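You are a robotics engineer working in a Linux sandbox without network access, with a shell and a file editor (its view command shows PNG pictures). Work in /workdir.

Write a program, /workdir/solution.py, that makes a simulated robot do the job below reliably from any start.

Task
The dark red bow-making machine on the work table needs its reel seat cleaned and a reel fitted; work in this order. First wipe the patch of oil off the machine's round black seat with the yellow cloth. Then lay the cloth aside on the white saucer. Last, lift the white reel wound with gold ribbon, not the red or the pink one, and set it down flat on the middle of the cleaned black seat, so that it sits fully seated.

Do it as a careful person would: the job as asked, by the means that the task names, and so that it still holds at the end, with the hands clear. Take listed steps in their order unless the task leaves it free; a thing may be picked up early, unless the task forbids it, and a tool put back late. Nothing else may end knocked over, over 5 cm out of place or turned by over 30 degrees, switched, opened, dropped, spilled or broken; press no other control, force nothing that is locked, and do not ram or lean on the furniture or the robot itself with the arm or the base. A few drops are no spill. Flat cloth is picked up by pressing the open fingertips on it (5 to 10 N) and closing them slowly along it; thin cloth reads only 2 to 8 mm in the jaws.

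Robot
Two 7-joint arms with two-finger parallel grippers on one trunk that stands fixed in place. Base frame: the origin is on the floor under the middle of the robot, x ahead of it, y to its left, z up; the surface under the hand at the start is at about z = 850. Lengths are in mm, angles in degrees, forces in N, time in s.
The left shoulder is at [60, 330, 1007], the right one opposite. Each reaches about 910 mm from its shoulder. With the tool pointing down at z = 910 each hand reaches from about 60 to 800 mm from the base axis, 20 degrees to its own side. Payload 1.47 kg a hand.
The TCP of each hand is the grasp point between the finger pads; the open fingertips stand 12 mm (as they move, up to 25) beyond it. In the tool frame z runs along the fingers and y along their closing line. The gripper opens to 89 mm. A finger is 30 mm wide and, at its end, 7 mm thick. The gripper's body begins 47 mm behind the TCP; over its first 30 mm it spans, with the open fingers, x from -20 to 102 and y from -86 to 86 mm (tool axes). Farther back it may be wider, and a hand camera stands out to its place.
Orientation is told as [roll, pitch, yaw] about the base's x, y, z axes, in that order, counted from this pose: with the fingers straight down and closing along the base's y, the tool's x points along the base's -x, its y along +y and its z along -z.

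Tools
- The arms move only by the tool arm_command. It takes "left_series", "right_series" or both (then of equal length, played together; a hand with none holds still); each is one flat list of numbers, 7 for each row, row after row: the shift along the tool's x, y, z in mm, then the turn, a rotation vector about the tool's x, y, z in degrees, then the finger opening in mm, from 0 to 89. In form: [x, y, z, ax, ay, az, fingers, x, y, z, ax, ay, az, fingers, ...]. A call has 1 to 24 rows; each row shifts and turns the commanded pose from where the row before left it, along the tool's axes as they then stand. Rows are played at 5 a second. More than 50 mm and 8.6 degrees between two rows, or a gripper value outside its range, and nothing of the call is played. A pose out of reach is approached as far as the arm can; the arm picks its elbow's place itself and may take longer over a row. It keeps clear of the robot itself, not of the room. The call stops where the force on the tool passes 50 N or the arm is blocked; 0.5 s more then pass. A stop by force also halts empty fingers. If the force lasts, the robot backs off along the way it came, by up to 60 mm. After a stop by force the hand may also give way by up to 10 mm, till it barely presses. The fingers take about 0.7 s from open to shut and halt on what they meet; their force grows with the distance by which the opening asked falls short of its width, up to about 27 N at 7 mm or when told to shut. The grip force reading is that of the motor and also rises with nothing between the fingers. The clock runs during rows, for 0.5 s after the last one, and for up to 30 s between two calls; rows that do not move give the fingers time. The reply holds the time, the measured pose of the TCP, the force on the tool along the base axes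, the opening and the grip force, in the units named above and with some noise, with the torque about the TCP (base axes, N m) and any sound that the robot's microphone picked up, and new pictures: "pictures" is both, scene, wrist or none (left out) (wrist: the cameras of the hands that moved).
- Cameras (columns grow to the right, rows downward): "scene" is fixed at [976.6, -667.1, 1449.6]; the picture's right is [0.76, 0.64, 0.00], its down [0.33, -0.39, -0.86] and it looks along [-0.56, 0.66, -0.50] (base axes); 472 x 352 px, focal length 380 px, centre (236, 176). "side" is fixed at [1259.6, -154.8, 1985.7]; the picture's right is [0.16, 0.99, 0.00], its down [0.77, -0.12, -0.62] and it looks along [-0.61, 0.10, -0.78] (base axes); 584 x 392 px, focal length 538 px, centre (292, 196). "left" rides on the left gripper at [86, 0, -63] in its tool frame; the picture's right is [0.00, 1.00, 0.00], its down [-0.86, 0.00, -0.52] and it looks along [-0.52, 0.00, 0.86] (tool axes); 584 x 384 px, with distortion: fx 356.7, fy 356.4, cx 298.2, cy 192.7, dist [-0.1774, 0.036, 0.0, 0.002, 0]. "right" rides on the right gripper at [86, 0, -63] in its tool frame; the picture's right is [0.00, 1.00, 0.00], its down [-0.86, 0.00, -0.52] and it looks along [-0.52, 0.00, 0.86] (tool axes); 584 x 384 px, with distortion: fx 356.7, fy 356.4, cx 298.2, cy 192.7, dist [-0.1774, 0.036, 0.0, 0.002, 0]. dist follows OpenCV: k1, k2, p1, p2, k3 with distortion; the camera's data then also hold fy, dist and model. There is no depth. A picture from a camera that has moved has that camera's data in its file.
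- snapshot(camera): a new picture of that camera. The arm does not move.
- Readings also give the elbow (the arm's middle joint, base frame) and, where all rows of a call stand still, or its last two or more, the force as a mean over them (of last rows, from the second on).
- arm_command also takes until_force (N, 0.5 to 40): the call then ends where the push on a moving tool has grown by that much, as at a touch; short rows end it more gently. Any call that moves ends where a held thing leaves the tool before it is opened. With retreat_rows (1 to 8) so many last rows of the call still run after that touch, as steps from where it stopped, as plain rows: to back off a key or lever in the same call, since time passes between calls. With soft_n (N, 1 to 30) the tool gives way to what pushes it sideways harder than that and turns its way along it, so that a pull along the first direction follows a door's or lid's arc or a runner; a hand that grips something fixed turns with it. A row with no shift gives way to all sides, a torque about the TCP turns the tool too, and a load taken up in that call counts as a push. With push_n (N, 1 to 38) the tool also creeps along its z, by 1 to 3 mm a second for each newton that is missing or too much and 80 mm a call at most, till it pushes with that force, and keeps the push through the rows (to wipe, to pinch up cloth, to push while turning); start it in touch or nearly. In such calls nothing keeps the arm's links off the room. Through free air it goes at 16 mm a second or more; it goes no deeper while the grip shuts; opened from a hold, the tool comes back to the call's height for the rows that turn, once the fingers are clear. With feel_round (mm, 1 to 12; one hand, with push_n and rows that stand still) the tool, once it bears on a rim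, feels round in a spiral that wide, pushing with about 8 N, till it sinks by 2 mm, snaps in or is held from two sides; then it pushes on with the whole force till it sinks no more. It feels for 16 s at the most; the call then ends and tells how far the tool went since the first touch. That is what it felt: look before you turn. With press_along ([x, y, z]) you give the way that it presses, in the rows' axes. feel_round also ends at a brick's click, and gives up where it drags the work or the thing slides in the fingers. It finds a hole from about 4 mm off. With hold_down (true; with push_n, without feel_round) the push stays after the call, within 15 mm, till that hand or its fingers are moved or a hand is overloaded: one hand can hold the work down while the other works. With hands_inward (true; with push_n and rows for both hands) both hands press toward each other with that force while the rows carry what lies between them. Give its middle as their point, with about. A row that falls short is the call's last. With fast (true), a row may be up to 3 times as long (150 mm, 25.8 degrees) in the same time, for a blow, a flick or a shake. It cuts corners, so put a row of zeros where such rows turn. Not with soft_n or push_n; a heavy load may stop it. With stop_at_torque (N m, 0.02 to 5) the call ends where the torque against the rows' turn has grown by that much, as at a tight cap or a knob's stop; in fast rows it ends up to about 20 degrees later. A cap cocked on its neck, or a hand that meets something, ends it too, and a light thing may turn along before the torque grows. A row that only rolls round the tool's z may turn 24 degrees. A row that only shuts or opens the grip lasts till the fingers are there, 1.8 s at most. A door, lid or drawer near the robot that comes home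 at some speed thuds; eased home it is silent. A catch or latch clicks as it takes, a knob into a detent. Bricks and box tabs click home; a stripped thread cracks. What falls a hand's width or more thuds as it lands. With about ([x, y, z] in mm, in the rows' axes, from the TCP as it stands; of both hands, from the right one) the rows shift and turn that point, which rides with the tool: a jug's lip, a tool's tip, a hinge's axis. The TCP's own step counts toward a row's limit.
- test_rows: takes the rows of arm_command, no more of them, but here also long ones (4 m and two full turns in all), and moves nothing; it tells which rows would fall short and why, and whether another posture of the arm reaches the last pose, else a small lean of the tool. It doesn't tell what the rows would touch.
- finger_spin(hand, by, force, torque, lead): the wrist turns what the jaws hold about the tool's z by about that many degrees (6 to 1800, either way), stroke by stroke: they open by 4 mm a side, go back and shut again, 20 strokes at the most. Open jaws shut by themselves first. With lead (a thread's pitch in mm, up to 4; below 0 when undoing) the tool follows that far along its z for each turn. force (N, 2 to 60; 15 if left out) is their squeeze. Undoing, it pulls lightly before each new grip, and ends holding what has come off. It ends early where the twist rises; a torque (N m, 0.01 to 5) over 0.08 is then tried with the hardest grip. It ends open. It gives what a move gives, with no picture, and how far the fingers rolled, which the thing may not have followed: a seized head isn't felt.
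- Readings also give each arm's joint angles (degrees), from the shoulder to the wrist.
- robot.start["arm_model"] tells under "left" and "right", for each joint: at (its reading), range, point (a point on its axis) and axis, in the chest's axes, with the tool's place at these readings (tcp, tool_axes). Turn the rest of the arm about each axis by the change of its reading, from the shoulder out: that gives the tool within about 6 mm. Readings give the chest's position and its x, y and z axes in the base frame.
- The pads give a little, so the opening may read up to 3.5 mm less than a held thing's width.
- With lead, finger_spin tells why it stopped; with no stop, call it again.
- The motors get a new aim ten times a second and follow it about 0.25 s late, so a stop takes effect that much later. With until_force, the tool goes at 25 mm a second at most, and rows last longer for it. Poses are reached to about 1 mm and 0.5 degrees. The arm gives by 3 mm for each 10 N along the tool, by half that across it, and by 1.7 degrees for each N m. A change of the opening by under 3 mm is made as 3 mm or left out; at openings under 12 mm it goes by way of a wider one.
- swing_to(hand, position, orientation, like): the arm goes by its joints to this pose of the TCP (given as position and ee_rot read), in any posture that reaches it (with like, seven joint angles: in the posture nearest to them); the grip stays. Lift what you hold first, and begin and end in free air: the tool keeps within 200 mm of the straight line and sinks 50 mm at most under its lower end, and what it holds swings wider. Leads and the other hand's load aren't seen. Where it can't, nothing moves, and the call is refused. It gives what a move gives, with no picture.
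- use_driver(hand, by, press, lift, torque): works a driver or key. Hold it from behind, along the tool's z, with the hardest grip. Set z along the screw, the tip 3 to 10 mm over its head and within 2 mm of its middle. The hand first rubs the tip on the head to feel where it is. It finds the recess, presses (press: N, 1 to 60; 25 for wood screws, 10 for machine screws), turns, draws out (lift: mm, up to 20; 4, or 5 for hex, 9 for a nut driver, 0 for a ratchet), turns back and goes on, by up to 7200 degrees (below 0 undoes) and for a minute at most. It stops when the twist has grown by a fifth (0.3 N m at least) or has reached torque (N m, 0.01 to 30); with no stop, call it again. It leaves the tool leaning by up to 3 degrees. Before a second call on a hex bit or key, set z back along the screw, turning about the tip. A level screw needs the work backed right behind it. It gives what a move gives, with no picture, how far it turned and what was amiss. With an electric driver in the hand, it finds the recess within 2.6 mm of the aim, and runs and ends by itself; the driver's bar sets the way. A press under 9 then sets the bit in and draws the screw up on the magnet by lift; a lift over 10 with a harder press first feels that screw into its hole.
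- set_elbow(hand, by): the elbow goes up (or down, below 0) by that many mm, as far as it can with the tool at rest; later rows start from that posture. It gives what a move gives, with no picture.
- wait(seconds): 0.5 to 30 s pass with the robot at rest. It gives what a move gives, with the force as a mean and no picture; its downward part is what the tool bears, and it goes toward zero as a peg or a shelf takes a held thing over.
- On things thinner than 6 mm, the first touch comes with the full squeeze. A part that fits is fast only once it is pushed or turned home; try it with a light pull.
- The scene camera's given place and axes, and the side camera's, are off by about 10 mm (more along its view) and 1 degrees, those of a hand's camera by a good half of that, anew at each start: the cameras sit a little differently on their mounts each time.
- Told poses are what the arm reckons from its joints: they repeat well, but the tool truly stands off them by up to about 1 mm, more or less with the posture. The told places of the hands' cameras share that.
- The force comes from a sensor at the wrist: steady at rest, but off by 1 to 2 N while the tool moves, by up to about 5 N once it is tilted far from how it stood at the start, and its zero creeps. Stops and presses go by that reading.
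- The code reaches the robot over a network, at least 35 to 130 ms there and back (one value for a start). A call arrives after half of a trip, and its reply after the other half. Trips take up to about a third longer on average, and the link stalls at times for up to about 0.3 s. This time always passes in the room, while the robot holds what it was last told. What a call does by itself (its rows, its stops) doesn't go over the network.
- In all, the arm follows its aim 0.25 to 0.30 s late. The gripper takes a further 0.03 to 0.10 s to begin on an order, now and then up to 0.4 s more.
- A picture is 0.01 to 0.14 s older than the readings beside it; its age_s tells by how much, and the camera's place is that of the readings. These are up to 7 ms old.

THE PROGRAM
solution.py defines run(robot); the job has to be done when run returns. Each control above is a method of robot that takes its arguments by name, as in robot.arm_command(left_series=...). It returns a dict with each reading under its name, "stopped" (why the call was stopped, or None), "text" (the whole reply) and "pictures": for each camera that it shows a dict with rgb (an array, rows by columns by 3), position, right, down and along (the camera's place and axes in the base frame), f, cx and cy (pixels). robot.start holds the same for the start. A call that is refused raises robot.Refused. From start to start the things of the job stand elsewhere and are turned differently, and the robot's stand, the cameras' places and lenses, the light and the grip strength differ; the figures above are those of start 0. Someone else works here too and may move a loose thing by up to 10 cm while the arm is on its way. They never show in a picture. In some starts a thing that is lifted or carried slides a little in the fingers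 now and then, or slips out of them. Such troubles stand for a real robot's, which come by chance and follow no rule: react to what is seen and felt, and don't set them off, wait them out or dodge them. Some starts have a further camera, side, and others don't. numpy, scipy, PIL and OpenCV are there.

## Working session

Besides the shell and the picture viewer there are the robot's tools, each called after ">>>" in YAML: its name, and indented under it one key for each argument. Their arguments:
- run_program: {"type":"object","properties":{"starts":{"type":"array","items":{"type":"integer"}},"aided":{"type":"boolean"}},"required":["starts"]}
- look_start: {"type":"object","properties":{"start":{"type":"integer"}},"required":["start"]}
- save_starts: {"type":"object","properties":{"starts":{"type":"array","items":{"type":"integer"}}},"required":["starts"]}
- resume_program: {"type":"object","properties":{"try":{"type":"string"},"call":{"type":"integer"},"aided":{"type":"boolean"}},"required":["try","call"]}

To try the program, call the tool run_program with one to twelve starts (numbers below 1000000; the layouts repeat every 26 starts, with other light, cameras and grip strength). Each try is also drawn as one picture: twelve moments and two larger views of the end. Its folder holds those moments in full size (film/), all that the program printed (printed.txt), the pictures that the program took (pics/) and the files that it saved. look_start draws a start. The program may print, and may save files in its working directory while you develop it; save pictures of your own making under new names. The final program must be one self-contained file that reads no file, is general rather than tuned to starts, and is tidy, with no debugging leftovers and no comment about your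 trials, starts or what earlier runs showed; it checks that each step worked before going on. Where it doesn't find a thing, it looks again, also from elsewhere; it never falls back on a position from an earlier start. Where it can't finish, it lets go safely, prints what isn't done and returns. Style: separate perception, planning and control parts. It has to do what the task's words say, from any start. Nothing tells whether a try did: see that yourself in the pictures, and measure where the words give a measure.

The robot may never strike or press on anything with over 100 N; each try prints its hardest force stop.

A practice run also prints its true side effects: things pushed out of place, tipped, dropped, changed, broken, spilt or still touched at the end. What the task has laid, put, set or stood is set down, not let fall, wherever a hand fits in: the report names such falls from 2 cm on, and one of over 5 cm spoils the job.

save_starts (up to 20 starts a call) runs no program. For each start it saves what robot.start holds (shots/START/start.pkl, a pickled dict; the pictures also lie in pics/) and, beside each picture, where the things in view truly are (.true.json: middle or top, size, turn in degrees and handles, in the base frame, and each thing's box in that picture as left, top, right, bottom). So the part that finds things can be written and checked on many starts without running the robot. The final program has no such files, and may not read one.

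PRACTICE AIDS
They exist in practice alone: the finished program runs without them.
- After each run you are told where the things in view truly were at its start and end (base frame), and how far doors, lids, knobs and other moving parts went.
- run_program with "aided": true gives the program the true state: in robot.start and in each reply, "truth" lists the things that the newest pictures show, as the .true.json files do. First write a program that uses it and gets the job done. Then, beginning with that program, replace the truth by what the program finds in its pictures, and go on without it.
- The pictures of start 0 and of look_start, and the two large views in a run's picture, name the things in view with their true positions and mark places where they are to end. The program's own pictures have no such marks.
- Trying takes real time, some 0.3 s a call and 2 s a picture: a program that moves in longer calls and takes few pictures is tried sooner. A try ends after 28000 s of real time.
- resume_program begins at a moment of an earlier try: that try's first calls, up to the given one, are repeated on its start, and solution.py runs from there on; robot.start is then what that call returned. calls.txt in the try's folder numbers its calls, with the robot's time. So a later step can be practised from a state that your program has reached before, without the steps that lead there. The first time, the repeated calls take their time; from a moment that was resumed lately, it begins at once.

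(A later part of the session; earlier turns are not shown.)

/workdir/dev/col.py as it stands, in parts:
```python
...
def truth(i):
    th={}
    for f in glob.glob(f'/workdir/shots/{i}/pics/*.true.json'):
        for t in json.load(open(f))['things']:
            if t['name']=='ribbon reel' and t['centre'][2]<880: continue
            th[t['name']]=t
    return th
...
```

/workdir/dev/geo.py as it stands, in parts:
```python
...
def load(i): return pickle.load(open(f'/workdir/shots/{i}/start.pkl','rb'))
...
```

View /workdir/v/s1.png

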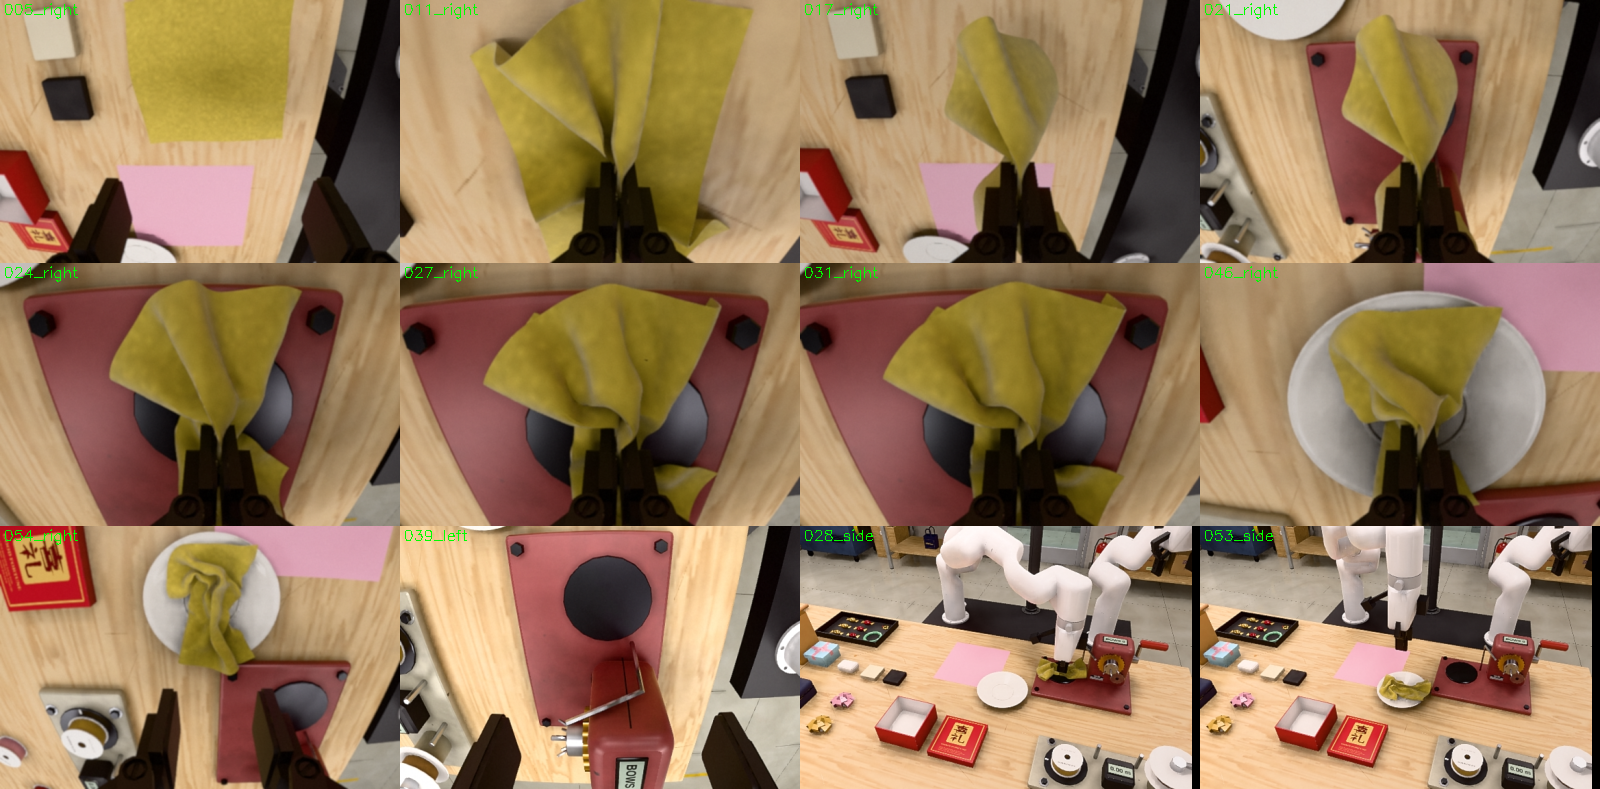

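View /workdir/v/s2.png

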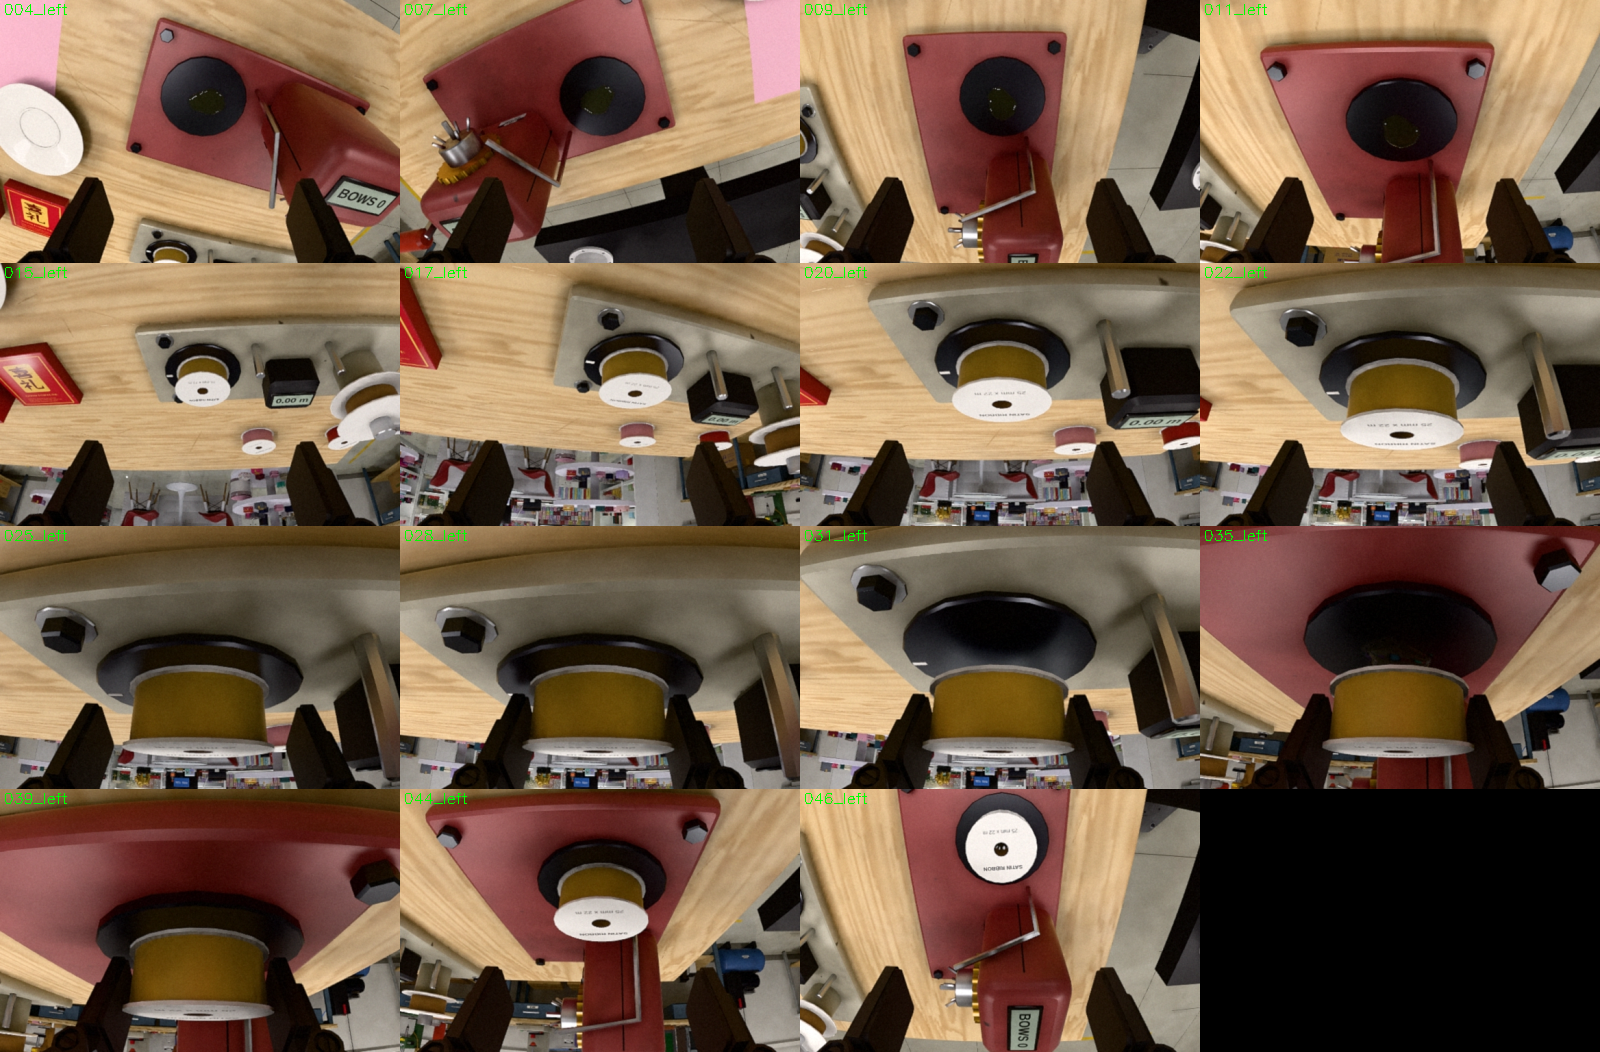

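```bash
cd /workdir && cat > dev/q1.py <<'E'
import sys; sys.path.insert(0,'dev')
from geo import load
from col import truth
import numpy as np
s=load(0); print([k for k in s]); 
for j in s['arm_model']['left']['joints'] if 'joints' in s['arm_model']['left'] else s['arm_model']['left']: print(j)
print({k:(v.get('centre') or v.get('top'),v.get('size')) for k,v in truth(0).items()})
for i in range(26):
    th=truth(i); seat=np.array(th['bow maker reel seat']['top'][:2]); r=np.array(th['ribbon reel']['centre'][:2]); sa=np.array(th['saucer']['centre'][:2])
    d=seat-r; t=np.clip((sa-r)@d/(d@d),0,1); print(i,seat,sa,round(np.linalg.norm(r+t*d-sa)),np.round(load(i)['chest position']),end=' | ')
    if i%2: print()
E
python dev/q1.py; cut -c1-200 runs/005_start5/printed.txt | sed -n 7,24p
```

```text
['stopped', 'text', 'time_s', 'left_position', 'left_ee_rot', 'left_force', 'left_moment', 'left_finger_gap', 'left_grasp_force', 'left_joint angles', 'left_elbow', 'right_position', 'right_ee_rot', 'right_force', 'right_moment', 'right_finger_gap', 'right_grasp_force', 'right_joint angles', 'right_elbow', 'chest position', 'chest axes', 'pictures', 'arm_model']
at
range
point
axis
slides
tcp
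tool_axes
{'polishing cloth': ([443.0, -362.0, 851.0], None), 'saucer': ([519.0, -17.0, 860.0], [150.0, 148.0, 20.0]), 'ribbon reel': ([780.0, 205.0, 886.0], [68.0, 68.0, 28.0]), 'bow maker reel seat': ([460.0, 155.0, 870.0], [80.0, 80.0]), 'bow maker crank': ([440.0, 372.0, 989.0], None), 'tissue paper': ([480.0, -130.0, 850.0], None), 'packing island bows drawer': ([448.0, 200.0, 723.0], None)}
0 [460. 155.] [519. -17.] 179 [  -0.    0. 1007.] | 1 [460. 205.] [583.  48.] 174 [  -0.   -0. 1007.] | 
2 [460. 155.] [521.  -1.] 164 [  -0.   -0. 1007.] | 3 [460. 205.] [530.  47.] 167 [  -0.   -0. 1007.] | 
4 [460. 205.] [599. -95.] 316 [  -0.    0. 1007.] | 5 [560. 105.] [ 685. -100.] 222 [   0.   -0. 1007.] | 
6 [460. 205.] [429.  35.] 173 [  -0.   -0. 1007.] | 7 [460. 205.] [566.  47.] 172 [  -0.   -0. 1007.] | 
8 [460. 105.] [465. -52.] 157 [   0.    0. 1007.] | 9 [460. 205.] [546.  32.] 184 [  -0.   -0. 1007.] | 
10 [460. 205.] [584. -83.] 304 [   0.    0. 1007.] | 11 [460. 205.] [589.  48.] 175 [  -0.    0. 1007.] | 
12 [460. 155.] [647. 102.] 81 [   0.    0. 1007.] | 13 [460. 205.] [596. -33.] 256 [  -0.   -0. 1007.] | 
14 [460. 205.] [453.  38.] 167 [   0.    0. 1007.] | 15 [460. 205.] [600. -38.] 262 [   0.   -0. 1007.] | 
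16 [460. 105.] [498. -51.] 160 [   0.    0. 1007.] | 17 [460. 105.] [513. -66.] 177 [  -0.   -0. 1007.] | 
18 [460. 155.] [590.  13.] 160 [   0.   -0. 1007.] | 19 [460. 205.] [ 610. -112.] 336 [   0.    0. 1007.] | 
20 [460. 205.] [614.  64.] 163 [  -0.   -0. 1007.] | 21 [460. 105.] [ 591. -100.] 223 [  -0.    0. 1007.] | 
22 [460. 205.] [593.  -4.] 227 [   0.   -0. 1007.] | 23 [460. 205.] [599. -16.] 240 [  -0.    0. 1007.] | 
24 [460. 205.] [535.  46.] 169 [   0.    0. 1007.] | 25 [460. 205.] [527.  24.] 189 [   0.    0. 1007.] | 
go 17.0 [ 750.1  164.6 1055. ] err [-0.2  0.4 -1. ] [ 0.1 -0.  -0. ] F [0.2, 0.1, -0.1] 88.9 0.0 q [  24   32  -14   67    5   60 -172] None
go 18.4 [800.  100.5 996.3] err [-0.2 -0.1  0.3] [ 0.1  0.1 -0. ] F [0.2, 0.1, 0.3] 88.9 0.2 q [  34   48  -22   55   -3   53 -141] None
go 20.6 [839.  157.2 959.1] err [-0.  -0.7 -0.3] [-0.2 -0.2  0. ] F [0.2, -0.1, 0.1] 88.9 0.0 q [  20   49  -12   60    5   40 -172] None
go 21.6 [860.5 154.8 930.8] err [ 0.3 -1.6  5.4] [-0.2 -0.6  0. ] F [-0.3, -0.5, 1.9] 88.9 0.0 q [  19   57  -11   50    5   41 -172] None
[880.0, 155.0, 886.0]
go 23.7 [875.5 155.  899.9] err [-0.5 -0.3 -0.1] [-0.1 -0.2  0.1] F [0.2, -0.1, 0.1] 88.9 0.1 q [  17   66  -10   39    5   44 -171] None
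grip 26.8 [875.4 155.  899.9] err [-0.6 -0.3 -0.1] [-0.1 -0.2  0.1] F [0.2, -0.1, 0.1] 67.5 27.0 q [  17   66  -10   39    5   44 -171] None
[880.0, 155.0, 886.0] 0
lift 28.4 [876. 155. 918.] err [-0.  -0.3  0. ] [-0.2 -0.2  0. ] F [0.2, 0.1, -0.7] 67.5 26.8 q [  16   66  -10   36    5   47 -171] None
[881.0, 155.0, 904.0] 0
carry 33.7 [560.  101.7 917.7] err [ 0.   0.7 -0.3] [ 0.  -0.3 -0.2] F [0.0, -0.4, -0.3] 67.5 26.7 q [ 69  41 -48  84   0  81 -64] None
[560.0, 106.0, 904.0] 0
down 36.5 [560.5 101.2 897.6] err [0. 0. 0.] [0. 0. 0.] F [0.1, -0.2, 0.3] 67.5 26.7 q [ 70  43 -48  85   2  78 -65] stopped in row 9 (left hand): the force on the tool changed 
[560.0, 106.0, 884.0] 0
open 38.7 [559.6 101.  897.3] err [-0.9 -0.2 -0.3] [-0.1  0.1  0.1] F [0.0, -0.2, 0.1] 88.9 0.2 q [ 69  43 -48  85   2  79 -65] None
back 40.6 [560.1  58.9 965.1] err [-0.4  0.1 -0.3] [-0.1  0.1  0.2] F [0.1, -0.2, 0.3] 88.9 0.1 q [ 66  45 -46  68   2  93 -64] None
go 43.0 [ 558.8  134.7 1059.6] err [-1.2 -0.3 -0.4] [-0.1  0.1  0.1] F [0.1, -0.2, 0.2] 88.9 0.0 q [ 63  16 -50  87  13  82 -77] None
[560.0, 106.0, 884.0] 0 [560. 105. 870.]
```

```bash
cd /workdir && python -c "
import sys; sys.path.insert(0,'dev')
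from geo import load
s=load(0)
for h in ('left','right'):
  m=s['arm_model'][h]; print(h,m['range'],m['point'][:3])
"; cat runs/005_start4/calls.txt | head -5 | cut -c1-200; cut -c1-220 runs/005_start4/printed.txt | sed -n 15,22p
```

```text
left [[-175.0, 175.0], [-116.0, 118.0], [-175.0, 175.0], [-3.0, 181.0], [-175.0, 175.0], [-95.0, 178.0], [-175.0, 175.0]] [[60.0, 330.0, 0.0], [60.0, 330.0, 0.0], [-6.3, 445.0, 261.2]]
right [[-175.0, 175.0], [-116.0, 118.0], [-175.0, 175.0], [-3.0, 181.0], [-175.0, 175.0], [-95.0, 178.0], [-175.0, 175.0]] [[60.0, -330.0, 0.0], [60.0, -330.0, 0.0], [9.2, -419.8, 274.2]]
1 0.1 s snapshot
2 1.7 s arm_command
3 3.0 s arm_command
4 3.1 s snapshot
5 7.3 s arm_command
lift 26.6 [784.9 249.5 918.1] err [-0.1 -0.4  0.1] [0.1 0.2 0.2] F [0.1, 0.5, -0.2] 67.2 26.6 q [  10   45   -6   64    2   56 -172] None
[790.0, 250.0, 904.0] 0
carry 28.7 [688.3 229.5 920.1] err [0. 0. 0.] [0. 0. 0.] F [0.3, 0.3, 0.0] 54.7 0.1 q [  22   26  -13   96   -2   46 -152] stopped in row 6 (left hand): the held thing left the tool; 
[727.0, 237.0, 885.0] 11
down 45.7 [490.3 206.5 894.8] err [0. 0. 0.] [0. 0. 0.] F [0.0, 0.1, 0.5] 54.7 0.5 q [ 40   3 -18 126 -17  55 -66] stopped in row 22 (left hand): the force on the tool changed
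[727.0, 237.0, 885.0] 11
open 48.2 [490.7 206.1 894.4] err [ 0.4 -0.4 -0.4] [-0.1  0.1  0.3] F [0.5, 0.5, 0.2] 89.0 0.0 q [ 40   5 -18 123 -14  58 -60] None
back 50.0 [490.7 185.8 971.4] err [ 0.4  0.  -0.7] [-0.1 -0.   0.3] F [0.2, 0.7, -0.2] 89.0 0.0 q [ 41   2 -16 114 -14  71 -60] None
```

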